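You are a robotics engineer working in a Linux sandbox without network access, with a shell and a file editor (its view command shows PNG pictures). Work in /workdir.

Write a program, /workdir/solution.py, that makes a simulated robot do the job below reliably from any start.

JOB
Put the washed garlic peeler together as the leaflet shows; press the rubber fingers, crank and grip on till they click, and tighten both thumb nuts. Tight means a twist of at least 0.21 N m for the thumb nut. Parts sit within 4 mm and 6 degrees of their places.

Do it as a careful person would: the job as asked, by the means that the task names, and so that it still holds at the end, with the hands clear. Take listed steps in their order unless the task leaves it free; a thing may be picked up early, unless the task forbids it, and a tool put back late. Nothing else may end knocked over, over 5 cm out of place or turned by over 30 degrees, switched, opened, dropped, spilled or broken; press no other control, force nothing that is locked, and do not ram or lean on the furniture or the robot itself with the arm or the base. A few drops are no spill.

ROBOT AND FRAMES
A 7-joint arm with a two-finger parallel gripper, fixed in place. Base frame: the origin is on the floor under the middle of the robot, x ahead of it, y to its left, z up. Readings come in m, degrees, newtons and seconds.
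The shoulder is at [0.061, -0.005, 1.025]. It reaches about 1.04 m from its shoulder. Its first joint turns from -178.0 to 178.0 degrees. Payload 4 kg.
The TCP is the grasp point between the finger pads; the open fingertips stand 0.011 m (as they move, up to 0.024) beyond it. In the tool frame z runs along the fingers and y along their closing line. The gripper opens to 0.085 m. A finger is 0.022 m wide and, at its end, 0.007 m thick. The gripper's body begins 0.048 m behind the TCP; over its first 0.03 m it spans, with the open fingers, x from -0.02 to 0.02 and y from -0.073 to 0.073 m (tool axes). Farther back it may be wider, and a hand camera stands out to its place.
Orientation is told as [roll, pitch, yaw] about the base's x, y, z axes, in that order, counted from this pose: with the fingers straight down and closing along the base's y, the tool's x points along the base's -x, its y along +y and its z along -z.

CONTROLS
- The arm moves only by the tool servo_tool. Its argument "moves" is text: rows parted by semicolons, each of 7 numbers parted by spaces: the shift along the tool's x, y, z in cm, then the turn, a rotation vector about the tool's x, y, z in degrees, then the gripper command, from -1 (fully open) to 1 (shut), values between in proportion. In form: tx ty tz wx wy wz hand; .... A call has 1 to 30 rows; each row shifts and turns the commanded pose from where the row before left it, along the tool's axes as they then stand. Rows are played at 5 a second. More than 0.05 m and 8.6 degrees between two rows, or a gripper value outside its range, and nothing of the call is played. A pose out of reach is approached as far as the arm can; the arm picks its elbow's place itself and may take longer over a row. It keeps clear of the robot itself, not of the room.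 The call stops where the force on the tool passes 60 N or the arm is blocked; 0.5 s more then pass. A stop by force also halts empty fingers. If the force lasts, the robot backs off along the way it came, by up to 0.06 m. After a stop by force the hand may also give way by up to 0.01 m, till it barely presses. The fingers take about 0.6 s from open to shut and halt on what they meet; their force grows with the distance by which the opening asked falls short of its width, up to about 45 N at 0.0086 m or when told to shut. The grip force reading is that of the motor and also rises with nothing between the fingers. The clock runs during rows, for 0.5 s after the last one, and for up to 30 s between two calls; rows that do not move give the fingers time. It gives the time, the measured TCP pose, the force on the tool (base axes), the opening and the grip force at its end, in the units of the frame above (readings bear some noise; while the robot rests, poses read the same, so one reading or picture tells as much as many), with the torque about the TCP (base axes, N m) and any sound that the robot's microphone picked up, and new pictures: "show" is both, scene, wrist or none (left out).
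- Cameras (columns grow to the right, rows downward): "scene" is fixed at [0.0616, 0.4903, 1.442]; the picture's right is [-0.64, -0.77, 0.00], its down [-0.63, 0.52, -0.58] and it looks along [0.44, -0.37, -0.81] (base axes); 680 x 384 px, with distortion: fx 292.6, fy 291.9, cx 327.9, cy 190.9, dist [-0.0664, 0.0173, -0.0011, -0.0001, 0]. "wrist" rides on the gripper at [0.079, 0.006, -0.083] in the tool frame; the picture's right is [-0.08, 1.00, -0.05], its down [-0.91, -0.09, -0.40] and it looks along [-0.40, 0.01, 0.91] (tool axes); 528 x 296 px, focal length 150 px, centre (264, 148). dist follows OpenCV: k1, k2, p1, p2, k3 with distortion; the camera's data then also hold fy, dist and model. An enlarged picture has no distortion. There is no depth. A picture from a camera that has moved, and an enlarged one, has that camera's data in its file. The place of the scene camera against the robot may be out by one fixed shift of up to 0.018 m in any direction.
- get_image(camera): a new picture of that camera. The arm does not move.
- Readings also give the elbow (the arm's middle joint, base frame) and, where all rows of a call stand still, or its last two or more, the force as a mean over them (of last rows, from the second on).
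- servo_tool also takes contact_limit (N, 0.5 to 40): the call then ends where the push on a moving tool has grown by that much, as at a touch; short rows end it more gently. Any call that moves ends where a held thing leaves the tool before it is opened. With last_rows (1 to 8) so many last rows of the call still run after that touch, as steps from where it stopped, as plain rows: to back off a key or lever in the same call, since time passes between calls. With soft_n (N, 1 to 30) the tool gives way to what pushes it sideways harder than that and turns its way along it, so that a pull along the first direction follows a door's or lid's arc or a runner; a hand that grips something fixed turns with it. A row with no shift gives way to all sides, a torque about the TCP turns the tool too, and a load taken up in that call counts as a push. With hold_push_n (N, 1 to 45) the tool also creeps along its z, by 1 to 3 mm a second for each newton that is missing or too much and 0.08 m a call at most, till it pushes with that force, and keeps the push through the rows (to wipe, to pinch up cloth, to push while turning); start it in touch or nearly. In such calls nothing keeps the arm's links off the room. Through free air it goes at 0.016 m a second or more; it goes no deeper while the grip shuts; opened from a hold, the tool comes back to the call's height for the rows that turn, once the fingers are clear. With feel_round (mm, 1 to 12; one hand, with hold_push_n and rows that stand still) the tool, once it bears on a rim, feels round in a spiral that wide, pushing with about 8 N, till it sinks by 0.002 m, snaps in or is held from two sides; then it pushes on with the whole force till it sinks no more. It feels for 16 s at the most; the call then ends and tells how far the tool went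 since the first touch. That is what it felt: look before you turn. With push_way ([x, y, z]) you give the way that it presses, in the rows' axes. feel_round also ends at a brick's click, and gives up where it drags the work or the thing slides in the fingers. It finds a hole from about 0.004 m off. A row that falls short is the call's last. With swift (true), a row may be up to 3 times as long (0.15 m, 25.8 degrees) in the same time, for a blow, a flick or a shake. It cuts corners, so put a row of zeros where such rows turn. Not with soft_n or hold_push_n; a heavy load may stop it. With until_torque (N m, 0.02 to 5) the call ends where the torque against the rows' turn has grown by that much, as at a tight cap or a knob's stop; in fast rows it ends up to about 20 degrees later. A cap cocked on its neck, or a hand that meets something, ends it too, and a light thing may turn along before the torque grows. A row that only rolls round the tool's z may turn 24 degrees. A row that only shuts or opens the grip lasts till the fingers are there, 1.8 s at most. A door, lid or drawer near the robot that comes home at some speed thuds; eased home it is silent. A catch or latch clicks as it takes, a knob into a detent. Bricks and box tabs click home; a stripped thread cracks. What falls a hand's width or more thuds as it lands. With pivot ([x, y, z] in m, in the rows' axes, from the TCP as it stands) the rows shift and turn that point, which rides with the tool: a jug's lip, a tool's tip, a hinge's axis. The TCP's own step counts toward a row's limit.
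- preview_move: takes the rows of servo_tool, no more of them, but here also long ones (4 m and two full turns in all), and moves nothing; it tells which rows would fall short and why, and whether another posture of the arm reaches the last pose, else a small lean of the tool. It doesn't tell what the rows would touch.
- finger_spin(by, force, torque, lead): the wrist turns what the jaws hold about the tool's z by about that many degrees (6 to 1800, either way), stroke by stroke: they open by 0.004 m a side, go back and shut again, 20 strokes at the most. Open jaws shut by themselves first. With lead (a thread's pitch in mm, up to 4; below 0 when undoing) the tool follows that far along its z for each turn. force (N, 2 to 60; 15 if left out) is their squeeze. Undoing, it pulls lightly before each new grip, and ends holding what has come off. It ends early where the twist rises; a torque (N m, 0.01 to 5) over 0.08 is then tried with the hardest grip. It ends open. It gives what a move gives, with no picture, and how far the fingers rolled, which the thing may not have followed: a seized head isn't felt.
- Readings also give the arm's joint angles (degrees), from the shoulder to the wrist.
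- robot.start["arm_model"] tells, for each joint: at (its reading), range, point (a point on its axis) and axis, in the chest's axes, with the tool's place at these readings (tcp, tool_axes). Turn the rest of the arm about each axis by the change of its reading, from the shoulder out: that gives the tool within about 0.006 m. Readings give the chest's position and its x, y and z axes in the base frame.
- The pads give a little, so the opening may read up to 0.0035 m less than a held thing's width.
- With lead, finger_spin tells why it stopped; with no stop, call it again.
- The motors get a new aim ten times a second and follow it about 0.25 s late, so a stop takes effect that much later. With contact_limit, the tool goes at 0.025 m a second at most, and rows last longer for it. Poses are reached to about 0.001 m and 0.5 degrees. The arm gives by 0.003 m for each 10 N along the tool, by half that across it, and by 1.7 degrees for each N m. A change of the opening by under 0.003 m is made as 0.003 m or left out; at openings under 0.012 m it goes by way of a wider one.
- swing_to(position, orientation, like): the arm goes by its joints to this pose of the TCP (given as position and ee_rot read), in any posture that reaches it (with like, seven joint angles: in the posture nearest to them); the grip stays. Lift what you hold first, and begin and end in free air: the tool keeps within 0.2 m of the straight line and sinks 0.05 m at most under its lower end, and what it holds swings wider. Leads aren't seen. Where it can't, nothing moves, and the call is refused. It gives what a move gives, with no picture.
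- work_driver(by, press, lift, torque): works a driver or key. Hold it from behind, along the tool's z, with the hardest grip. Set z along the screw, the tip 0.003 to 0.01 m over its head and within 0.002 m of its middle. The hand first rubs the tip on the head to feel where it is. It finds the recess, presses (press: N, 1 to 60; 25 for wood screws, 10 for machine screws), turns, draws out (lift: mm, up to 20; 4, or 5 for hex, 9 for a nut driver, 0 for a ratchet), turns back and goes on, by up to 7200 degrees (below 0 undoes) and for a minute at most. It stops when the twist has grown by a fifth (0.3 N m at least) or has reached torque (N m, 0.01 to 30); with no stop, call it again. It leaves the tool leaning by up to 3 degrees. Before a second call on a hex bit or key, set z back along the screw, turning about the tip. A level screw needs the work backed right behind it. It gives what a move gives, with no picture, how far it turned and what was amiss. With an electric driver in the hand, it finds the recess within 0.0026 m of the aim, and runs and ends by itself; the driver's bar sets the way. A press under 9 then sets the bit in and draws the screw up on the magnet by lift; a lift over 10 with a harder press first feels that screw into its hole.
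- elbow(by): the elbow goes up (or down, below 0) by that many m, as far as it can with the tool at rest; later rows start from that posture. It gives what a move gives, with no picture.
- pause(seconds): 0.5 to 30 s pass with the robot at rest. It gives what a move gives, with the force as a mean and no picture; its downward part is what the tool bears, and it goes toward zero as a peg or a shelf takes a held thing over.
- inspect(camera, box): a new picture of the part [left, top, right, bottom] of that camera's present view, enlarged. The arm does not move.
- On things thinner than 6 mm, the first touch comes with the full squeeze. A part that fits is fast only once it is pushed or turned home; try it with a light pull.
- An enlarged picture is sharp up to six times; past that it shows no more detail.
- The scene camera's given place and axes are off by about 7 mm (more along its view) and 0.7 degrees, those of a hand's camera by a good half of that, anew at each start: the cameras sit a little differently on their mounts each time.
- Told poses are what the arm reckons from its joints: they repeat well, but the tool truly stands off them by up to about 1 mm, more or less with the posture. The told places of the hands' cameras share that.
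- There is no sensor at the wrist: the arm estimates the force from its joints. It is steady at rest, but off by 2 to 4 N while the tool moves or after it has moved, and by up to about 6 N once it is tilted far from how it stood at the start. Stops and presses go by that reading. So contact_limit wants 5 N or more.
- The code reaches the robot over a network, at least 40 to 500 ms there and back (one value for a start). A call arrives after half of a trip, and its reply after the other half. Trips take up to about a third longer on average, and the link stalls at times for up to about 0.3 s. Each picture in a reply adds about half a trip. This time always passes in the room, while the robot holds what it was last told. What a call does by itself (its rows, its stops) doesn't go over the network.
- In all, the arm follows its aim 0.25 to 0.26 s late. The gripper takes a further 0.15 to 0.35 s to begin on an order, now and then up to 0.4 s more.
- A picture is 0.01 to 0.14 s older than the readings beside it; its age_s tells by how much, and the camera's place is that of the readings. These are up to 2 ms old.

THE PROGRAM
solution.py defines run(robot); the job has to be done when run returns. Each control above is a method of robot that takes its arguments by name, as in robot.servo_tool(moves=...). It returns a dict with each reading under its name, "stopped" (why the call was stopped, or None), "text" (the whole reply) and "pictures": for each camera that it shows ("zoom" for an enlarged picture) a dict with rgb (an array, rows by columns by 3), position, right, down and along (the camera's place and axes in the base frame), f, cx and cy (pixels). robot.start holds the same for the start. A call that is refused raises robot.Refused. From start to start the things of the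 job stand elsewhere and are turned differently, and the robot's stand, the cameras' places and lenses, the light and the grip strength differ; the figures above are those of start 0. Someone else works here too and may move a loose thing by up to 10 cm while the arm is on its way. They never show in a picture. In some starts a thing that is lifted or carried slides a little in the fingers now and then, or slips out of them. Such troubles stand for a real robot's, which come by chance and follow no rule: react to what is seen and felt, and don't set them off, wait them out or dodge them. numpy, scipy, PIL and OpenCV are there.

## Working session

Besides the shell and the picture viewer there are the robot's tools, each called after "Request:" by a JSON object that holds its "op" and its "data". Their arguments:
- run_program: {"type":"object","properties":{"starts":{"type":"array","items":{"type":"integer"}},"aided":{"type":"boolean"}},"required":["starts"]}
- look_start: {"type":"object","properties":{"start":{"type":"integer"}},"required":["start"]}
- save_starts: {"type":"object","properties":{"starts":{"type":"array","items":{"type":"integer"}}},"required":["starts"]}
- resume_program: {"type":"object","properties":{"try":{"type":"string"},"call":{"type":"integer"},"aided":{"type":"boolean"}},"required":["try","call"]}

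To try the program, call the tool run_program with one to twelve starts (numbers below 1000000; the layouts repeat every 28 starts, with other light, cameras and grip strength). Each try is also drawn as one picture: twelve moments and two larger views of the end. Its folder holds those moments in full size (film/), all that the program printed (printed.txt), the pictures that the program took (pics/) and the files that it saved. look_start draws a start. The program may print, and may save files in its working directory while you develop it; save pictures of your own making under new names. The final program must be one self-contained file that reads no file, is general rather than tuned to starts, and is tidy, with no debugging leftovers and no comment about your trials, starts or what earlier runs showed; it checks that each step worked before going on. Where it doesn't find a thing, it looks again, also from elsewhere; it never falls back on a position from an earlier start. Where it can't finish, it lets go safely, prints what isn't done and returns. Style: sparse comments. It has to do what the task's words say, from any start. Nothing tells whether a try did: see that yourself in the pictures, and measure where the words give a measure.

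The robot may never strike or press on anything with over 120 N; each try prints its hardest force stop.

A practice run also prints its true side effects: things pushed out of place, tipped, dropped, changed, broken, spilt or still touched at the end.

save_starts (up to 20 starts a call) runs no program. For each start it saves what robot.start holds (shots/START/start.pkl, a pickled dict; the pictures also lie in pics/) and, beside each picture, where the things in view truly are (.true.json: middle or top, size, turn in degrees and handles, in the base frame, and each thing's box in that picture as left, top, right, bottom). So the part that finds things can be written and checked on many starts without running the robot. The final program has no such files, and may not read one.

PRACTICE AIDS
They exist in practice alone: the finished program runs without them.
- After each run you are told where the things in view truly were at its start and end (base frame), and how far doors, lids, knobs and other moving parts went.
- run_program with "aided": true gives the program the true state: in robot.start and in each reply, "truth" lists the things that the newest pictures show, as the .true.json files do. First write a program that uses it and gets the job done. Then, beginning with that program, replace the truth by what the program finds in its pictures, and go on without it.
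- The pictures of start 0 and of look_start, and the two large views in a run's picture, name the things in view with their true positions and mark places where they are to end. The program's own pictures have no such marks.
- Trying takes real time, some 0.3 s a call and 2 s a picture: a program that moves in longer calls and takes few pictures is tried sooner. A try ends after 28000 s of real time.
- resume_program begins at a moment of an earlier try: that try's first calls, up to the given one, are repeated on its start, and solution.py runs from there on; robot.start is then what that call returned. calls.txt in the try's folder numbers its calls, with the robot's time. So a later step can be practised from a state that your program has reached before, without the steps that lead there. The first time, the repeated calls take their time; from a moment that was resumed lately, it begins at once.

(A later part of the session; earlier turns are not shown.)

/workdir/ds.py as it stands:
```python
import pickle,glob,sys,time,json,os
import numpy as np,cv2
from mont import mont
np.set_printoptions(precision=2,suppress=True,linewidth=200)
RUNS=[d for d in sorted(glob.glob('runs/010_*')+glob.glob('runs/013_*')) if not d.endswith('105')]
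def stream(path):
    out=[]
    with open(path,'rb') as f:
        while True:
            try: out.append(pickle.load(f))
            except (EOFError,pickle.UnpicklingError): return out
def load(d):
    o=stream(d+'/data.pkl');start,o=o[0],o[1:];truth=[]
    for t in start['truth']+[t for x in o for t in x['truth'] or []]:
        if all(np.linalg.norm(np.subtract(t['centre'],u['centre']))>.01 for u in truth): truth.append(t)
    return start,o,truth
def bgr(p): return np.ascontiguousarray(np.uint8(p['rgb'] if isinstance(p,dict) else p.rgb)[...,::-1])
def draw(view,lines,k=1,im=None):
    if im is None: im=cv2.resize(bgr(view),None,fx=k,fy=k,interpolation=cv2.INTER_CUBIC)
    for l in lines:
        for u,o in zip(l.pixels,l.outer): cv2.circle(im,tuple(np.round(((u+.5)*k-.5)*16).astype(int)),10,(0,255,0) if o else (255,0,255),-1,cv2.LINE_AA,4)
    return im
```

```bash
cd /workdir && cat src/55_find* src/60_bench*
```

```text
# ---------------------------------------------------------------- finding things

CELL = 2 * MM


def correlate(image, kernel):
    return cv2.filter2D(image, -1, np.float32(kernel), borderType=cv2.BORDER_CONSTANT)


def plainness(view, line, size):
    blur = 0.5 if size > 0.9 * MM else 1.0 if size > 0.35 * MM else 1.6
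    return agreement(view, line, np.zeros((1, 2)), blur)[0] if len(line) else np.zeros(0)


def turn_on_shaft(view, things, blockers):
    """How the rotor with its fingers, or the crank, has turned since it was last seen."""
    first, *others = things
    telling = replace(first, kind=replace(first.kind, solids=first.kind.solids[1:]))
    size = view.pixel_size(first.pose.p)

    def support(angle):
        line = outline(view, [thing.carried(about(first.pose.p, angle)) for thing in [telling, *others]], blockers)
        return plainness(view, line, size).sum() / (len(line) + 20)

    rough = max(np.arange(-30, 30, 1.5), key=support)
    angles = rough + np.arange(0, 360, first.kind.period)
    return about(first.pose.p, max(angles, key=lambda angle: support(angle) - 0.02 * (angle != rough)))


@cache
def stencils(kind, tip):
    """How the resting part looks from above: its outline's height and, by yaw, its edges and its fill."""
    points = kind.resting(turn(Y * tip)) @ np.concatenate([s.surface(0.7 * MM) for s in kind.solids])
    half = 2 * int(norm(points[:, :2]).max() / CELL) + 14
    tops = np.zeros((2 * half + 1,) * 2, np.float32)
    np.maximum.at(tops, tuple(np.round(points[:, 1::-1] / MM).astype(int).T + half), points[:, 2] + 1e-6)
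    shape = ndimage.binary_closing(tops > 0)
    result = []
    for yaw in spread(0, 180, min(24, 0.6 / kind.radius)) if tip or kind.period >= 180 else [0]:
        turned = cv2.warpAffine(np.float32(shape), cv2.getRotationMatrix2D((half, half), -yaw, 1), shape.shape)
        fill = cv2.GaussianBlur(turned, (0, 0), 1.2)[::2, ::2]
        dy, dx = np.gradient(fill)
        edge = np.hypot(dx, dy) + 1e-9
        around = ndimage.binary_dilation(fill > 0.5, iterations=5) & (fill < 0.02)
        result.append((yaw, (dx * dx - dy * dy) / edge / edge.sum(), 2 * dx * dy / edge / edge.sum(),
                       fill / fill.sum() - around / around.sum()))
    return np.median(tops[shape ^ ndimage.binary_erosion(shape)]), result


class Finder:
    """Finds and judges parts by their edges, and by their colour in the light that falls on the table."""

    def __init__(self, views, base):
        ring = base.p + level(np.arange(0, 360, 3.0)) * np.array([0.13, 0.15, 0.17])[:, None, None]
        rgb = [view.sample(view.rgb, view.project(ring))[view.shows(view.project(ring))] for view in views]
        self.cast = np.median(hues_of(np.concatenate(rgb)), 0) - WOOD[0]

    def likeness(self, hues, colour):
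        mean, stray = np.float32(colour)
        mean += self.cast * (1 if colour is WOOD else np.array([0.5, 0.7, 0.25]))
        off = (hues - mean) / stray
        return 1 / (1 + (np.einsum("...k,...k", off, off) / 5) ** 2)

    def rate(self, views, thing, blockers=(), on_table=False):
        """From 0 to 1, how plainly the pictures show the thing where it is said to be."""
        points = thing.points[::1 + len(thing.kind.points) // 150]
        scores, weights = [], []
        for view in views:
            seen = view.sees(points, blockers)
            line = outline(view, [thing], blockers) if seen.any() else []
            if len(line) < 8:
                continue
            size = view.pixel_size(thing.middle)
            score = max(0, np.average(plainness(view, line, size), weights=0.4 + line.outer))
            inside = hues_of(view.sample(view.rgb, view.project(points[seen])[None]))
            score *= min(1, 0.3 + 0.3 * thing.kind.clear + self.likeness(inside, thing.kind.colour).mean())
            if on_table and line.outer.any():
                outside = view.sample(view.rgb, (line.pixels + line.normals * 9 * MM / size)[None, line.outer])
                score *= min(1, 0.4 + 1.5 * self.likeness(hues_of(outside), WOOD).mean())
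            scores.append(score)
            weights.append(seen.mean() ** 2 / size)
        return np.average(scores, weights=weights) if scores else 0

    def candidates(self, views, kinds, area, z, blockers=(), every_way=False, on_table=True):
        """The likeliest places of such parts on a level surface, best first."""
        cells = grid(area.min(0), area.max(0), CELL, z)
        masks = [np.kron(view.sees(cells[::4, ::4].reshape(-1, 3) + Z * 0.01, blockers).reshape(cells[::4, ::4].shape[:2]),
                         np.ones((4, 4), np.float32))[:len(cells), :cells.shape[1]] for view in views]
        found = []
        for kind, tip in [(k, t) for k in kinds for t in k.tips[:None if every_way else 1]]:
            height, shapes = stencils(kind, tip)
            layers, weight = np.zeros((*cells.shape[:2], 4), np.float32), np.full(cells.shape[:2], 0.5, np.float32)
            for view, mask in zip(views, masks):
                rgb, shown = view.from_above(cells[0, 0] + Z * height, CELL, mask.shape)
                hues = hues_of(rgb)
                layers += (mask * shown)[..., None] * np.dstack([
                    edge_field(tones_of(rgb), 0.035), self.likeness(hues, kind.colour), self.likeness(hues, WOOD)])
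                weight += mask * shown
            *layers, wood = (layers / weight[..., None]).transpose(2, 0, 1)
            best, yaws = np.full_like(wood, -1), np.zeros_like(wood)
            for yaw, *kernels in shapes:
                score = sum(correlate(layer, kernel) for layer, kernel in zip(layers, kernels))
                yaws[score > best] = yaw
                best = np.maximum(best, score)
            if on_table:
                best *= np.minimum(1, 4 * cv2.blur(wood, (len(shapes[0][1]) + 10,) * 2))
            for _ in range(kind.count + 2):
                peak = np.unravel_index(best.argmax(), best.shape)
                thing = Thing(kind, upright(cells[peak], yaws[peak]) @ kind.resting(turn(Y * tip)))
                cv2.circle(best, tuple(map(int, peak[::-1])), int(kind.radius / CELL) // 2 + 6, -1, -1)
                found.append(self.settle(views, thing, blockers, on_table=on_table))
        return sorted(found, key=lambda thing: -thing.score)

    def settle(self, views, thing, blockers=(), slide=0.0, on_table=True):
        """Fits a resting thing to the pictures, both ways round if it has two ends."""
        views = [view for view in views if view.shows(view.project(thing.middle), -20)]
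        play = [10, 10, 0.3, 0, 0.5 * thing.lying, 15 * bool(thing.lying or thing.kind.period)]

        def fitted(start, slide):
            frame = upright(start.middle, heading(start.pose.axis))
            result = start.carried(fit(views, [start], frame, play, slide, blockers))
            return replace(result, score=self.rate(views, result, blockers, on_table))

        thing = fitted(thing, slide)
        if thing.lying or thing.kind.period == 360:
            return max(thing, fitted(thing.turned(180), min(slide, 4 * MM)), key=lambda t: t.score)
        return thing

    def leaflet(self, views, shoulder, bearing, table):
        """The leaning board: paper within its edges and table beside them."""
        lean = Pose(np.zeros(3), turn(X * 60))
        hues = [hues_of(view.rgb) for view in views]
        papers = [self.likeness(h, PAPER) - self.likeness(h, WOOD) for h in hues]
        run = np.linspace(0.04, 0.96, 8)[:, None]
        edge = lean @ np.r_[(run - 0.5) * X, run * Y * 0.4 - X / 2, run * Y * 0.4 + X / 2]
        out = lean @ np.repeat([-Y, -X, X], len(run), 0)

        def scores(guesses, gap):
            x, y, yaw, width = guesses.T[..., None, None]
            total, count = 0, 30
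            local = np.concatenate([edge * width - out * gap, edge * width + out * gap], 1)
            along, back = level(yaw[..., 0]), level(yaw[..., 0] + 90)
            points = x * X + y * Y + local[..., :1] * along + local[..., 1:2] * back + (local[..., 2:] + table) * Z
            for view, paper in zip(views, papers):
                pixels = view.project(points)
                inner, outer = np.split(view.sample(paper, pixels), 2, 1)
                shown = np.logical_and(*np.split(view.shows(pixels), 2, 1))
                total, count = total + ((inner - outer) * shown).sum(1), count + shown.sum(1)
            return total / count

        r, a, yaw = (v.ravel() for v in np.meshgrid(np.arange(0.45, 1.0, 0.025), bearing + np.arange(-50, 50, 2.5),
                                                    np.arange(-60, 61, 8)))
        guesses = np.c_[(shoulder + level(a) * r[:, None])[:, :2], a + yaw - 90, np.full_like(r, 0.42)]
        chance = np.random.default_rng(0)
        for gap in 0.025, 0.02, 0.014, 0.01, 0.007, 0.005, 0.004:
            best = guesses[np.argsort(-scores(guesses, gap))[:20]]
            guesses = np.repeat(best, 60, 0) + chance.normal(size=(1200, 4)) * [0.5, 0.5, 130, 0.5] * gap
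            guesses[:, 3] = np.clip(guesses[:, 3], 0.36, 0.48)
        x, y, yaw, width = best[0]
        return Thing(leaflet_kind(width), upright([x, y, table], yaw) @ lean, scores(best[:1], 0.006)[0])


def overlap(a, b):
    return norm((a.middle - b.middle)[:2]) < 0.7 * max(a.kind.radius, b.kind.radius, 20 * MM)


# ---------------------------------------------------------------- what lies where

WORK_DEPTH = 0.283  # rough guess of the table's depth under the shoulder, good only for aiming the first pictures
LOOKOUT = 0.36
SEEN = 0.42


def ring(point, radius):
    return point + level(np.arange(0, 360, 30.0)) * radius


class Bench:
    """Knows what lies where, keeps that up to date by looking, and moves the hand clear of it."""

    def __init__(self, robot):
        self.robot, self.arm = robot, Arm(robot)
        self.eyes = Eyes(robot, self.arm)
        self.table = self.arm.shoulder[2] - WORK_DEPTH
        self.loose, self.built, self.boards, self.mistakes = [], [], [], []
        self.held = None

    def others(self, *things):
        return [other for other in self.loose + self.built + self.boards if other not in things]

    def cloud(self, *without):
        return np.concatenate([np.zeros((0, 3)), *(thing.points for thing in self.others(*without))])

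    def part(self, name):
        return next(thing for thing in self.built if thing.kind.name == name)

    def missing(self):
        have = [thing.kind for thing in [*self.loose, *self.built, self.held] if thing]
        return [kind for kind in self.kinds.values() if have.count(kind) < kind.count]

    def travel(self, goal):
        """Up, across and down; a long way leads over everything, as things may have been moved."""
        arm, cloud, boxes = self.arm, self.cloud(), hand_boxes(max(self.arm.width, self.arm.opening))
        if self.held:
            boxes = np.r_[boxes, [np.c_[self.held.points.min(0), self.held.points.max(0)]]]
        else:
            arm.untangle(arm.bearing(goal.p), self.table + LOOKOUT)
        floor = self.table
        if norm((goal.p - arm.pose.p)[:2]) > 0.13:
            floor = max((thing.points[:, 2].max() for thing in self.loose + self.built), default=np.inf)
        for height in self.table + np.arange(0.06, LOOKOUT + 0.01, 0.02):
            poses = map(arm.eased, arm.crossing(goal, height)) if height > floor else [None]
            if all(q and lowest(boxes, q) > floor + 0.02 and gaps(boxes, q, cloud).min() > 0.018 for q in poses):
                break
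        way = arm.crossing(goal, height)
        for _ in range(2):
            stop = arm.glide(*arm.crossing(goal, height), step=0.025 if self.held else 0.049)
            arm.lift_elbow()
            if not stop and arm.pose.p[2] > goal.p[2] + 2 * MM:
                stop = arm.glide(goal)
            if stop != "out of reach":
                break
        if stop and "left the tool" not in stop:
            arm.retrace(way)
        if stop:
            raise Trouble(f"the arm was stopped on its way: {stop}")

    def lookout(self, bearing, radius, lean=0):
        bearing = min(bearing, FARTHEST_LEFT + 12)
        place = np.r_[(self.arm.shoulder + level(bearing) * radius)[:2], self.table + LOOKOUT]
        self.travel(Pose(place, turn(Z * bearing) @ turn(-Y * lean) @ pointing_down(0)))

    def tour(self, bearing, spread=1.0):
        """Stops at places from which the whole table is seen."""
        side = spread * (1 if wrap(self.arm.bearing(self.arm.pose.p) - bearing) < 0 else -1)
        for radius, angle, lean in (0.35, -42, 0), (0.35, 0, 0), (0.35, 42, 0), (0.55, 28, 20), (0.55, 0, 20), (0.55, -28, 20):
            yield self.lookout(bearing + angle * side, radius, lean)

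    def spot_base(self):
        for bearing in None, 0, 50, -50, 100, -100:
            if bearing is not None:
                self.lookout(bearing, 0.45, 15)
            for camera in "scene", "wrist":
                base = find_plate(View(self.robot.get_image(camera=camera)["pictures"][camera]), self.table)
                if base and norm(base.p - self.arm.shoulder) < 1:
                    return base
        raise Trouble("the base isn't found")

    def get_bearings(self):
        """Calibrates the camera on the base and the jaws, which gives the table's height too, and finds all things."""
        self.eyes.error = upright([0, 0, 0])
        base, eyes = self.spot_base(), self.eyes
        bearing = self.arm.bearing(base.p)
        views, plates, pads = [], [], []
        for _ in self.tour(bearing):
            views.append(eyes.overview())
            plates.append(eyes.look(ring(base.p, 0.14)))
        guesses = [guess for guess in (find_plate(view, self.table) for view in views) if guess] or [base]
        base = min(guesses, key=lambda a: sum(norm(a.p - b.p) for b in guesses))
        for spin, self.arm.opening in (-120, WIDEST), (0, 0.05), (120, 0.018):
            self.travel(Pose(base.p + Z * 0.18, pointing_down(bearing + spin)))
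            plates.append(eyes.look(ring(base.p, 0.13)))
            pads.append(eyes.look(self.arm.pose @ corners(hand_boxes(self.arm.width)[:2]), 0.006))
        eyes.error, base, self.scale, quality = calibrate(plates, pads, base)
        if quality < 0.7:
            raise Trouble("the pictures of the base don't agree")
        for view in views:
            view.camera = view.told @ eyes.error
        self.table, self.kinds, self.finder = base.p[2], make_kinds(self.scale), Finder(views, base)
        self.built = [Thing(self.kinds["base"], base)]
        self.take_stock(views)
        self.known_table = cv2.convexHull(np.float32([thing.middle[:2] for thing in self.loose + self.built]))

    def take_stock(self, views):
        bearing = self.arm.bearing(self.part("base").middle)
        leaflet = self.finder.leaflet(views, self.arm.shoulder, bearing, self.table)
        self.boards, self.loose = [leaflet] if leaflet.score > 0.5 else self.boards, []
        fan = np.concatenate([self.arm.shoulder + level(bearing + np.arange(-70, 71, 10)) * r for r in (0.15, 0.97)])
        self.collect(views, fan, every_way=False)
        self.collect(views, fan)

    def collect(self, views, area, every_way=True, decks=()):
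        """Adds the missing parts that the pictures show on that area of the table, or lying on one of the decks."""
        missing, fixed, found = self.missing(), self.built + self.boards, []
        surfaces = [(area, self.table)] + [(ring(t.middle, t.kind.radius), t.pose.p[2] + t.kind.deck) for t in decks]
        for area, z in surfaces if missing else ():
            found += self.finder.candidates(views, missing, area, z, fixed, every_way, on_table=z == self.table)
        for thing in sorted(found, key=lambda t: -t.score):
            if any(other.kind is thing.kind and norm(other.middle - thing.middle) < 8 * MM for other in self.mistakes):
                continue
            taken = self.loose + [t for t in self.built if t.kind.radius < 0.03 and t.middle[2] > thing.points[:, 2].min()]
            if thing.score > SEEN and thing.kind in self.missing() and not any(overlap(thing, t) for t in taken):
                self.loose.append(thing)

    def review(self, place):
        """Checks from where the hand is that things round a place still lie there; finds those that were moved."""
        view = self.eyes.look(ring(place, 0.17))
        for thing in [t for t in self.loose if norm(t.middle - place) < 0.17 + t.kind.radius]:
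            others = self.others(thing)
            if view.sees(thing.points[::9], others).mean() > 0.7 and self.finder.rate([view], thing, others) < 0.3:
                self.loose.remove(thing)
        self.collect([view], ring(place, 0.25))

    def views_round(self, place, span):
        bearing, radius = self.arm.bearing(place), norm((place - self.arm.shoulder)[:2])
        views = []
        for side in -1, 1:
            self.lookout(bearing + side * 6 / radius, np.clip(radius - 0.1, 0.33, 0.6), 20 * (radius > 0.4))
            views.append(self.eyes.look(ring(np.r_[place[:2], self.table], span)))
        return views

    def search(self, place):
        """Looks for missing parts round a place, then on and round the peeler, and then over the whole table."""
        base = self.part("base").middle
        if norm((place - base)[:2]) > 0.15:
            self.collect(self.views_round(place, 0.2), ring(place, 0.3))
        if self.missing():
            views = self.views_round(base, 0.17)
            self.follow_rotor(views[0])
            self.collect(views, ring(base, 0.3), decks=[thing for thing in self.built if thing.kind.deck])
        for spread in 1.3, 0.7:
            if self.missing():
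                self.take_stock([self.eyes.overview() for _ in self.tour(self.arm.bearing(base), spread)])
                self.mistakes = []

    def follow_rotor(self, view):
        """Notes how the rotor has turned, as long as it lies open."""
        group = [thing for thing in self.built if thing.kind.name in ("rotor", "finger")]
        if self.built[-1] in group:
            motion = turn_on_shaft(view, group, self.others(*group))
            for thing in group:
                thing.pose = motion @ thing.pose

    def find_peeler(self):
        """Finds the base anew, with all that stands on it."""
        base = self.part("base")
        found = self.finder.candidates(self.views_round(base.middle, 0.22), [base.kind], ring(base.middle, 0.3), self.table)[0]
        motion = min((found.turned(angle).pose @ base.pose.inv for angle in (0, 180)), key=lambda m: abs(m.yaw))
        if found.score > 0.25 and norm(motion @ base.points - base.points).max() > 4 * MM:
            for thing in self.built:
                thing.pose = upright(motion.p * [1, 1, 0], motion.yaw) @ thing.pose

    def examine(self, thing):
        """A close look at a loose thing."""
        view = self.eyes.look(thing.points)
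        guesses = [thing, thing.upended()] if 180 in thing.kind.tips and not thing.lying else [thing]
        found = max((self.finder.settle([view], guess, self.others(thing), 8 * MM, on_table=False) for guess in guesses),
                    key=lambda t: t.score + 0.015 * t.pose.axis @ thing.pose.axis)
        if found.score < SEEN:
            self.loose.remove(thing)
            self.mistakes.append(thing)
            raise Trouble(f"the {thing.kind.name} isn't where it was seen")
        thing.pose, thing.score = found.pose, found.score

    def free_spots(self, thing):
        """A few bare places on the table within easy reach, with their costs."""
        hull = self.known_table[:, 0]
        cells = grid(hull.min(0), hull.max(0), 0.015, self.table).reshape(-1, 3)
        inside = np.array([cv2.pointPolygonTest(self.known_table, tuple(cell[:2]), True) for cell in cells])
        room = cKDTree(self.cloud(thing)[::3, :2]).query(cells[:, :2], distance_upper_bound=0.2)[0] - thing.kind.radius
        costs = (np.maximum(0, 0.07 - room) / 0.03) ** 2 + np.maximum(0, 0.04 - inside) / 0.04
        costs += ((norm((cells - self.arm.shoulder)[:, :2]) - 0.47) / 0.16) ** 4 + norm(cells - thing.middle) / 0.25
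        costs[(inside < 0) | (room < min(0.012, room[inside >= 0].max()))] = np.inf
        spots = []
        while len(spots) < 4 and np.isfinite(costs.min()):
            spots.append((costs.min(), cells[costs.argmin()]))
            costs[norm(cells - spots[-1][1]) < 0.07] = np.inf
        return spots
```

```bash
cd /workdir && cat src/70_plan* devtail.py lib.py ed.py
```

```text
# ---------------------------------------------------------------- planning grasps

SLACK = 14 * MM
STEEPEST = 61


@dataclass
class Grasp:
    """A tool pose, the width between the jaws there, the thing's pose in the tool frame, and the jaws' extra opening."""
    tool: Pose
    width: float
    hold: Pose
    slack: float = SLACK


def pad_reach(R, way, width):
    """How far the rounded pads stand out from the TCP in that direction."""
    x, _, z = way @ R
    return (fingertip(width) - 5 * MM) * z + 6 * MM * abs(x) + 5 * MM * np.hypot(x, z)


def grasps(thing):
    """Yields the ways to take a resting thing, with their costs. The jaws always close on the level."""
    kind, pose = thing.kind, thing.pose
    foot = np.r_[thing.middle[:2], thing.points[:, 2].min() + 1.5 * MM]

    def over(point, R, width):
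        p = point - R[:, 2] * (fingertip(width) - 7 * MM)
        return Pose(np.r_[p[:2], point[2] + pad_reach(R, -Z, width)], R)

    for pitch in 0, 15, -15, 30, -30, 38, -38, 45, -45, 52, -52, 60, -60:
        cost = abs(pitch) / 30 * (1 if pitch > 0 else 1.5)
        if thing.lying:
            for twist, quarter in product((0, 15, -15), range(4) if abs(pose.tilt - 90) < 10 else (0, 2)):
                lined_up = thing.turned(twist).pose
                along = level(heading(lined_up.axis))
                R = pointing_down(heading(along) + 90 * quarter) @ turn(Y * pitch)
                width = kind.height if quarter % 2 else kind.width
                tool = over(foot + Z * max(0, kind.radius - 11 * MM), R, width)
                if quarter % 2 == 0:
                    tool = tool.moved(along * ((lined_up @ kind.handle - tool.p) @ along + pad_reach(R, -along, width)))
                yield cost / 2 + abs(twist) / 6 + quarter % 2 * 2, Grasp(tool, width, tool.inv @ lined_up)
        elif abs(pitch) <= 45:
            for yaw in range(0, 360, 15):
                R = pointing_down(pose.yaw * bool(kind.period) + yaw) @ turn(Y * pitch)
                points = [pose @ kind.handle if pose.tilt < 45 else foot]
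                if kind.name == "drum":
                    points = [pose.p + Z * kind.handle[2] + R[:, 1] * kind.handle[1] * side for side in (1, -1)]
                for point in points:
                    tool = over(point, R, kind.width)
                    x, y, _ = tool.inv @ thing.middle if kind.period == 360 else (0, 0, 0)
                    yield cost + (abs(y) + max(x, 0) / 2) / 0.025, Grasp(tool, kind.width, tool.inv @ pose)


def passes(cloud, a, b, within):
    """Whether the line from a to b comes that near to any of the points."""
    points, way = cloud[cloud[:, 2] > min(a[2], b[2]) - within] - a, b - a
    return (norm(points - np.clip(points @ way / (way @ way), 0, 1)[:, None] * way) < within).any()


class Planner:
    def __init__(self, bench):
        self.bench, self.arm, self.failed = bench, bench.arm, []

    def effort(self, tool):
        strain = max(self.arm.strain(tool), (abs(self.arm.attitude(tool)[3]) - 70) / 95)
        again = sum(norm(tool.p - q.p) < 0.03 and norm(turn_of(tool.R.T @ q.R)) < 20 for q in self.failed)
        return 3 * strain ** 2 + 4 * again if strain < 1 else np.inf

    def crowding(self, tool, width, cloud):
        boxes = hand_boxes(width)
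        boxes[:2, 2, 1] -= 2.5 * MM
        if lowest(boxes[6:], tool) < self.bench.table + 8 * MM:
            return np.inf
        if passes(cloud, self.arm.shoulder, self.arm.shoulder + self.arm.wrist(tool), 0.06):
            return np.inf
        room = gaps(boxes, tool, cloud)
        wanted = np.where(np.arange(len(room)) < 6, 10, 20) * MM
        if room.min() < 1.2 * MM:
            return np.inf
        eye = tool @ self.bench.eyes.mount.p
        hidden = passes(cloud, eye, eye + 0.65 * (tool.p - eye), 0.016)
        return 4 * np.sum(np.maximum(0, 1 - room / wanted) ** 2) + 3 * hidden

    def allows(self, tool, width):
        return np.isfinite(self.crowding(tool, width + 4 * MM, self.bench.cloud()))

    def destination(self, held, width, goals, cloud, limit=np.inf):
        """The cheapest of the goals for a thing that is held so: its cost and pose."""
        best, options = (np.inf, None), []
        for cost, goal, rise in goals(held):
            tool = goal @ held.pose.inv
            options.append((cost + self.effort(tool.moved(Z * rise)), goal, tool))
        for cost, goal, tool in sorted(options, key=lambda option: option[0]):
            if cost >= min(best[0], limit):
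                break
            best = min(best, (cost + self.crowding(tool, width + 8 * MM, cloud), goal), key=lambda option: option[0])
        return best

    def grasp(self, thing, goals):
        """The best grasp with which the thing can also be set down at one of the goals, or None."""
        cloud, own = self.bench.cloud(thing), thing.points[thing.kind.points[:, 2] > thing.kind.handle[2]]
        options = []
        for cost, grasp in grasps(thing):
            if next(goals(Thing(thing.kind, grasp.hold)), None):
                options.append((cost + self.effort(grasp.tool), grasp))
        best, choice, tried = np.inf, None, 0
        for cost, grasp in sorted(options, key=lambda option: option[0]):
            if cost + 0.1 * tried >= best:
                break
            pads = grasp.tool @ (Z * fingertip(grasp.width))
            beyond = own[norm((own - pads)[:, :2]) > 0.04]
            cost += self.crowding(grasp.tool, grasp.width + SLACK, np.r_[cloud, beyond])
            if cost < best:
                cost += self.destination(Thing(thing.kind, grasp.hold), grasp.width, goals, cloud, best - cost)[0]
                tried += 1
            if cost < best:
                best, choice, tried = cost, grasp, 0
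        return choice

    def pinch(self, thing):
        """A makeshift grasp with the pads' edges, to get a thing out of a tight place, or None."""
        cloud, best, choice = self.bench.cloud(thing), np.inf, None
        for (cost, grasp), share in product(grasps(thing), (0, 0.5, -0.5, 1, -1)):
            way = cross(Z, grasp.tool.R[:, 1])
            reach = thing.kind.height / 2 + 3 * MM if abs(way @ thing.pose.axis) > 0.7 else 7 * MM
            pads = grasp.tool @ (Z * (fingertip(grasp.width) - 7 * MM))
            tool = grasp.tool.moved(way * ((thing.middle - pads) @ way + share * reach))
            cost += 2 * abs(share) + self.effort(tool)
            if cost < best and (cost := cost + self.crowding(tool, grasp.width + SLACK / 3, cloud)) < best:
                best, choice = cost, Grasp(tool, grasp.width, tool.inv @ grasp.tool @ grasp.hold, SLACK / 3)
        return choice

    def table_goals(self, thing):
        """Goals on the bare table: upright, or else lying so that it can be stood up next."""
        spots, cloud, yaws = self.bench.free_spots(thing), self.bench.cloud(thing), range(0, 360, 20)
        standing, lying = [(cost, spot, yaw) for (cost, spot), yaw in product(spots, yaws)], []
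        for cost, spot, yaw in standing if thing.pose.tilt > 45 else ():
            tool = Pose(spot + Z * 0.02, pointing_down(yaw + 180) @ turn(Y * 52))
            lying.append((2 * cost + 7 + self.effort(tool) + self.crowding(tool, thing.kind.width + SLACK, cloud), spot, yaw))
        lying = sorted(lying, key=lambda option: option[0])[:20]

        def goals(held):
            axis = held.pose.axis
            for up, places in (axis, standing), (unit(axis * axis[2] - Z), lying * int(abs(axis[2]) < 0.9)):
                lean = between(up, -Z)
                rest = held.kind.resting(aligning(up, Z) @ held.pose.R)
                rest = upright([0, 0, 0], -heading(rest.axis + 1e-3 * rest.R[:, 0])) @ rest
                for cost, spot, yaw in places * int(lean < STEEPEST):
                    yield cost + (lean / 45) ** 2, upright(spot, yaw) @ rest, 0

        return goals




# ---- development only
import sys as _sys, pickle as _pickle, time as _time, traceback as _tb
np.set_printoptions(precision=1, suppress=True, linewidth=220)
_S = dict(t=0, n=0, pic=0, log=None, hook=None)
def _log(*a): print('%4d %6.1f p%03d' % (_S['n'], _S['t'], _S['pic']), *a, file=_S['log'], flush=True)
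def _d(a, b): return '%s %s' % ((a.p - b.p) / MM, turn_of(a.R @ b.R.T))
def _th(t): return '%s%s tilt%.0f s%.2f' % (t.kind.name, (t.middle / MM).round().astype(int), t.pose.tilt, t.score)
class _Rec:
    def __init__(s, robot):
        s.r, s.start, s.Refused, s.f = robot, robot.start, robot.Refused, open('rec.pkl', 'wb'); _pickle.dump(robot.start, s.f)
    def __getattr__(s, name):
        def call(**k):
            try: r = getattr(s.r, name)(**k)
            except s.Refused as e:
                _pickle.dump((name, k, str(e)), s.f); _log('REFUSED', name, str(e)[:200]); raise
            q = dict(r); q['pictures'] = {c: dict(p, rgb=cv2.imencode('.png', p['rgb'])[1]) for c, p in (r.get('pictures') or {}).items()}
            _pickle.dump((name, k, q), s.f); s.f.flush(); _note(name, k, r)
            return r
        return call
def _note(name, k, r):
    _S['t'] = r.get('time', _S['t']); _S['n'] += 1; _S['pic'] += bool(r.get('pictures'))
    if r.get('stopped') or r.get('heard') or 'out of reach' in r['text'] or name in ('finger_spin', 'swing_to', 'elbow') or 'feel_round' in k:
        _log('   >', name, {a: b for a, b in k.items() if a not in ('moves', 'push_way')}, 'z%.1f' % (r['position'][2] / MM), 'F', r['force'], 'w%.1f' % (r['grip_width'] / MM),
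             ' | '.join(l.replace('the force on the tool changed by as much as was asked','touch').split('; the commanded')[0][:170] for l in r['text'].split('\n') if not l.startswith(('time', 'position', 'ee_rot', 'force', 'mean force', 'wrist_t', 'grip_w', 'grasp_f', 'joint angles', 'elbow', 'chest', 'truth', 'joints allow'))))
def _truth(L, r):
    j = L['self']; b = j.bench; seat = L['seat']; out = '%s cpu %.0f' % (seat.name, _time.process_time())
    if 'truth' in b.robot.start:
        T = b.robot.r.get_image(camera='wrist').get('truth') or []; t = j.placed[seat]; want = upright(j.place_of(seat), t.pose.yaw) @ t.kind.middle
        u = min(T, key=lambda u: norm(u['centre'] - want) + (seat.name not in u['name']), default=None)
        if u: out += ' TRUE %s %s tilt %s' % (u['name'], (u['centre'] - want) / MM, u.get('tilt'))
    return out + ' ======'
_W = {
    'calibrate': lambda L, r: 'E %s %s base %s %.1f scale %.4f q %.2f' % (r[0].p / MM, turn_of(r[0].R), r[1].p / MM, r[1].yaw, r[2] / MM, r[3]),
    'Bench.take_stock': lambda L, r: ', '.join(_th(t) for t in L['self'].loose + L['self'].boards) + ' MISSING %s' % [k.name for k in L['self'].missing()],
    'Finder.candidates': lambda L, r: len(L['kinds']) < 6 and ', '.join(_th(t) for t in r[:5]),
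    'Bench.examine': lambda L, r: _th(L['thing']),
    'Bench.search': lambda L, r: 'missing %s' % [k.name for k in L['self'].missing()],
    'Planner.grasp': lambda L, r: r and 'cost %.1f att %s w%.0f r%.2f' % (L['best'], L['self'].arm.attitude(r.tool).round(), r.width / MM, norm((r.tool.p - L['self'].arm.shoulder)[:2])),
    'Hand.fetch': lambda L, r: '%s tool err %s width %.1f/%.1f j %s' % (L['name'], _d(L['arm'].pose.moved(-Z * .02), L['grasp'].tool), L['arm'].width / MM, L['grasp'].width / MM, np.round(L['arm'].joints).astype(int)),
    'Hand.check_hold': lambda L, r: '%s%s change %s score %.2f w %.1f' % (L['thing'].kind.name, '*' * L['may_have_slid'], _d(L['bench'].held.pose, _S['held']), L['best'], L['arm'].width / MM),
    'Hand.set_down': lambda L, r: r and '%s att %s j %s' % (_th(r), L['arm'].attitude(L['tool']).round(), np.round(L['arm'].joints).astype(int)),
    'Hand.lay_aside': lambda L, r: 'at %s' % (L['spot'] / MM),
    'Job.sight': lambda L, r: '%s moved %s score %.2f' % (L['seat'].parent, (L['self'].place_of(L['seat']) - L['entry'])[:2] / MM, L['score']),
    'Job.install': lambda L, r: None,
    'Hand.lower': lambda L, r: L['self'].bench.held and 'err %s F %s' % (_d(L['self'].arm.pose, L['tool']), L['self'].arm.force),
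    'Job.mount': _truth,
    'Job.spin': lambda L, r: '%s rolled %.0f %s' % (r, L['rolled'], 'truth' in L['self'].bench.robot.start and [(u['name'][-3:], round(u['centre'][2] * 1000), u['yaw'], u['tilt']) for u in L['self'].bench.robot.r.get_image(camera='wrist')['truth'] if u['name'][-3:] in ('nut', 'lid')]),
    'Job.glance': lambda L, r: '%s %s score %.2f' % (r, _d(L['found'].pose, L['thing'].pose), L['score']),
    'Hand.press': lambda L, r: 'way %s now %s F %s' % (L['way'] / MM, _d(L['arm'].pose, L['start']), L['arm'].force),
    'Hand.press_on': lambda L, r: 'end %s' % ((L['arm'].pose.p - Z * .02 - L['tool'].p) / MM),
    'Job.measure': lambda L, r: '%s off %s z %.1f tilt %.1f score %.2f' % (L['seat'].name, (r - L['self'].place_of(L['seat'])) / MM, (r[2] - L['bench'].table) / L['bench'].scale, L['found'].pose.tilt, L['score']),
}
def _watch():
    M = _sys.monitoring; M.use_tool_id(3, 'dev'); names = {}
    for n in _W:
        c = eval(n).__code__; names[c] = n; M.set_local_events(3, c, M.events.PY_RETURN | M.events.PY_START)
    def start(c, o):
        if names[c] == 'Job.install' and _S.get('live'): _save(_sys._getframe(1).f_locals['self'])
        if names[c] == 'Hand.check_hold': _S['held'] = _sys._getframe(1).f_locals['self'].bench.held.pose
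    def ret(c, o, r):
        L = _sys._getframe(1).f_locals
        try:
            s = _W[names[c]](L, r)
            if s: _log(names[c].split('.')[-1], s)
        except Exception as e: _log(names[c], 'log error', repr(e))
        if _S['hook']: _S['hook'](names[c], L, r)
    M.register_callback(3, M.events.PY_RETURN, ret); M.register_callback(3, M.events.PY_START, start)
    def init(s, m): Exception.__init__(s, m); _log('TROUBLE', m); _S['hook'] and _S['hook']('Trouble', _sys._getframe(1).f_locals, m)
    Trouble.__init__ = init
def _save(job):
    b = job.bench; pack = lambda ts: [(t.kind.name, t.pose.p, t.pose.R, t.kind.points[:, 0].max() * 2) for t in ts]
    if not b.held:
        with open('states.pkl', 'ab') as f:
            _pickle.dump(dict(n=_S['n'], p=job.arm.pose.p, loose=pack(b.loose), built=pack(b.built), boards=pack(b.boards), table=b.table, scale=b.scale,
                              error=(b.eyes.error.p, b.eyes.error.R), mount=(b.eyes.mount.p, b.eyes.mount.R), cast=b.finder.cast, known=b.known_table, left=len(job.to_do)), f)
def _stream(path):
    with open(path, 'rb') as f:
        while True:
            try: yield _pickle.load(f)
            except Exception: return
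def _resume(robot):
    """Restores the program's state saved at the start of an install() in an earlier run."""
    import glob
    d, st = min(((f[:-11], s) for f in glob.glob('/workdir/runs/*/states.pkl') for s in _stream(f)), key=lambda x: norm(x[1]['p'] - robot.start['position']))
    _log('RESUME', d, st['n'], norm(st['p'] - robot.start['position'])); _S['n'] = st['n']
    first = next(_stream(d + '/rec.pkl')); now = robot.start
    robot.start = dict(first, **{k: v for k, v in now.items() if k not in ('pictures', 'arm_model')})
    def bearings(b):
        b.table, b.scale, b.known_table = st['table'], st['scale'], st['known']; b.kinds = make_kinds(b.scale)
        b.eyes.error, b.eyes.mount = Pose(*st['error']), Pose(*st['mount']); b.finder = Finder.__new__(Finder); b.finder.cast = st['cast']; b.arm.opening = b.arm.width
        for k in 'loose', 'built', 'boards': setattr(b, k, [Thing(b.kinds.get(n) or leaflet_kind(w), Pose(p, R)) for n, p, R, w in st[k]])
        j = _sys._getframe(1).f_locals['self']; j.placed = dict(zip(STEPS, b.built[1:])); del j.to_do[:-st['left']]
    Bench.get_bearings = bearings
_run = run
def run(robot):
    _S['log'] = open('log.txt', 'w'); _S['live'] = True; _watch(); robot = _Rec(robot)
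    try:
        if robot.start['time'] > 1 and 'experiment' in globals(): return experiment(robot)
        if robot.start['time'] > 1: _resume(robot)
        _run(robot)
    except Exception: _log(_tb.format_exc()); print(_tb.format_exc()[-600:])
    _log('END')
from ds import *
exec(compile(''.join(open(f).read() for f in sorted(glob.glob('/workdir/src/[0-9]*.py'))),'sol','exec'))
def record(d): return [c for c in stream(d+'/rec.pkl') if isinstance(c,dict) or not isinstance(c[2],str)]
class Fake:
    Refused=KeyError
    def __init__(s,rec): s.rec,s.start,s.n=rec,rec[0],0
    def inspect(s,**k):
        p=s.rec[s.n][2]['pictures']['zoom']; return {'pictures':{'zoom':dict(p,rgb=cv2.imdecode(p['rgb'],1))}}
def job_at(d,n,rec=None):
    """A Job in the last saved state before call n, whose next picture is that of call n."""
    rec=rec or record(d); st=[s for s in stream(d+'/states.pkl') if s['n']<=n][-1]; job=Job(Fake(rec)); b=job.bench
    b.table,b.scale,b.known_table=st['table'],st['scale'],st['known']; b.kinds=make_kinds(b.scale)
    b.eyes.error,b.eyes.mount=Pose(*st['error']),Pose(*st['mount']); b.finder=Finder.__new__(Finder); b.finder.cast=st['cast']
    for k in 'loose','built','boards': setattr(b,k,[Thing(b.kinds.get(m) or leaflet_kind(w),Pose(p,R)) for m,p,R,w in st[k]])
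    job.placed=dict(zip(STEPS,b.built[1:])); del job.to_do[:-st['left']]; goto(job,n); return job
def goto(job,n):
    r=job.bench.robot; r.n=n; job.arm.read([c[2] for c in r.rec[1:n+1] if c[0] not in('inspect','get_image')][-1]); job.arm.aim=job.arm.pose; job.arm.opening=job.arm.width
def sub(path, old, new):
    import glob
    path=glob.glob('/workdir/src/'+path+'*')[0] if path[0].isdigit() else path
    s=open(path).read(); assert s.count(old)==1,(path,old,s.count(old)); open(path,'w').write(s.replace(old,new))
```

```bash
cd /workdir && ls runs | tail -14 && grep -h -E "finger_spin|spin " runs/026_start167/log.txt | cut -c1-330 | head -40
```

```text
025_start163
025_start164
026_start154
026_start155
026_start160
026_start162
026_start165
026_start166
026_start167
026_start168
026_start169
026_start170
026_start171
026_start172
 590  989.8 p143    > finger_spin {'by': 1470.262138341556, 'force': 15, 'torque': 0.35, 'lead': 1.25} z865.2 F [0.5, -1.1, 1.8] w39.4 fingers rolled: 900.0 | strokes: 6
 591  990.9 p143 spin False rolled 900 [('lid', 837, -148.0, 0), ('nut', 744, 8.0, 0), ('nut', 843, -108.0, 0)]
 599 1068.2 p145    > finger_spin {'by': 964.5372848991365, 'force': 15, 'torque': 0.35, 'lead': 1.25} z863.0 F [0.0, -1.4, 2.0] w39.4 fingers rolled: 900.0 | strokes: 6
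 600 1069.4 p145 spin False rolled 900 [('lid', 837, -148.0, 0), ('nut', 744, 8.0, 0), ('nut', 840, 72.0, 0)]
 634 1186.4 p154    > finger_spin {'by': 1800.0, 'force': 15, 'torque': 0.35, 'lead': 1.25} z863.8 F [0.5, -1.1, 1.0] w39.1 fingers rolled: 930.0 | strokes: 6
 635 1187.5 p154 spin False rolled 930 [('lid', 837, -149.0, 0), ('nut', 843, 175.0, 0), ('nut', 840, 72.0, 0)]
 644 1266.9 p156    > finger_spin {'by': 1128.4912522032123, 'force': 15, 'torque': 0.35, 'lead': 1.25} z861.3 F [-0.6, -2.0, -0.2] w40.5 fingers rolled: 930.0 | strokes: 6
 645 1268.1 p156 spin False rolled 930 [('lid', 837, -148.0, 0), ('nut', 840, -34.0, 0), ('nut', 840, 72.0, 0)]
 653 1353.4 p158    > finger_spin {'by': 864.0, 'force': 35, 'torque': 0.35, 'lead': 1.25} z860.6 F [-0.4, -0.7, 1.2] w40.1 fingers rolled: 753.0 | strokes: 7 | stopped: the twist at the wrist rose to the torque asked for
 654 1354.5 p158 spin False rolled 753 [('lid', 838, -148.0, 1), ('nut', 840, -34.0, 0), ('nut', 838, 43.0, 0)]
 658 1415.2 p158    > finger_spin {'by': 864.0, 'force': 35, 'torque': 0.35, 'lead': 1.25} z859.4 F [0.3, -0.8, 0.7] w40.1 fingers rolled: 529.0 | strokes: 5 | stopped: it turns too hard, or the strokes slip, at about 0.29 N m
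 659 1416.4 p158 spin True rolled 529 [('lid', 837, -148.0, 0), ('nut', 838, 96.0, 0), ('nut', 838, 43.0, 0)]
 664 1484.5 p158    > finger_spin {'by': 864.0, 'force': 35, 'torque': 0.35, 'lead': 1.25} z860.5 F [0.3, -0.4, 0.2] w40.1 fingers rolled: 247.0 | strokes: 7 | stopped: the twist at the wrist rose to the torque asked for
 665 1485.6 p158 spin False rolled 247 [('lid', 837, -148.0, 0), ('nut', 838, 96.0, 0), ('nut', 838, 43.0, 0)]
 669 1541.5 p158    > finger_spin {'by': 864.0, 'force': 35, 'torque': 0.35, 'lead': 1.25} z860.4 F [-0.6, -0.6, 1.2] w38.8 fingers rolled: 391.0 | strokes: 5 | stopped: the twist at the wrist rose to the torque asked for
 670 1542.7 p158 spin False rolled 391 [('lid', 837, -148.0, 0), ('nut', 838, 92.0, 0), ('nut', 838, 43.0, 0)]
 674 1597.5 p158    > finger_spin {'by': 864.0, 'force': 35, 'torque': 0.35, 'lead': 1.25} z860.4 F [-1.3, 0.0, 1.1] w40.1 fingers rolled: 251.0 | strokes: 6 | stopped: the twist at the wrist rose to the torque asked for
 675 1598.7 p158 spin False rolled 251 [('lid', 837, -148.0, 0), ('nut', 838, 92.0, 0), ('nut', 838, 43.0, 0)]
 679 1618.1 p158    > finger_spin {'by': 864.0, 'force': 35, 'torque': 0.35, 'lead': 1.25} z860.2 F [-0.2, -1.0, 1.0] w38.8 fingers rolled: 1.0 | strokes: 2 | stopped: the twist at the wrist rose to the torque asked for
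 680 1619.3 p158 spin True rolled 1 [('lid', 837, -148.0, 0), ('nut', 838, 92.0, 0), ('nut', 838, 43.0, 0)]
 684 1653.4 p158    > finger_spin {'by': 864.0, 'force': 35, 'torque': 0.35, 'lead': 1.25} z860.3 F [-0.4, -1.7, 0.9] w40.1 fingers rolled: 191.0 | strokes: 4 | stopped: the twist at the wrist rose to the torque asked for
 685 1654.6 p158 spin False rolled 191 [('lid', 837, -148.0, 0), ('nut', 838, 92.0, 0), ('nut', 838, 43.0, 0)]
 689 1672.8 p158    > finger_spin {'by': 864.0, 'force': 35, 'torque': 0.35, 'lead': 1.25} z860.1 F [-0.3, -1.8, 0.8] w38.8 fingers rolled: 1.0 | strokes: 2 | stopped: the twist at the wrist rose to the torque asked for
 690 1673.9 p158 spin True rolled 1 [('lid', 837, -148.0, 0), ('nut', 838, 92.0, 0), ('nut', 838, 43.0, 0)]
 694 1693.5 p158    > finger_spin {'by': 864.0, 'force': 35, 'torque': 0.35, 'lead': 1.25} z860.3 F [0.2, -1.4, 2.6] w40.1 fingers rolled: 17.0 | strokes: 2 | stopped: the twist at the wrist rose to the torque asked for
 695 1694.6 p158 spin True rolled 17 [('lid', 837, -148.0, 0), ('nut', 838, 92.0, 0), ('nut', 838, 43.0, 0)]
```

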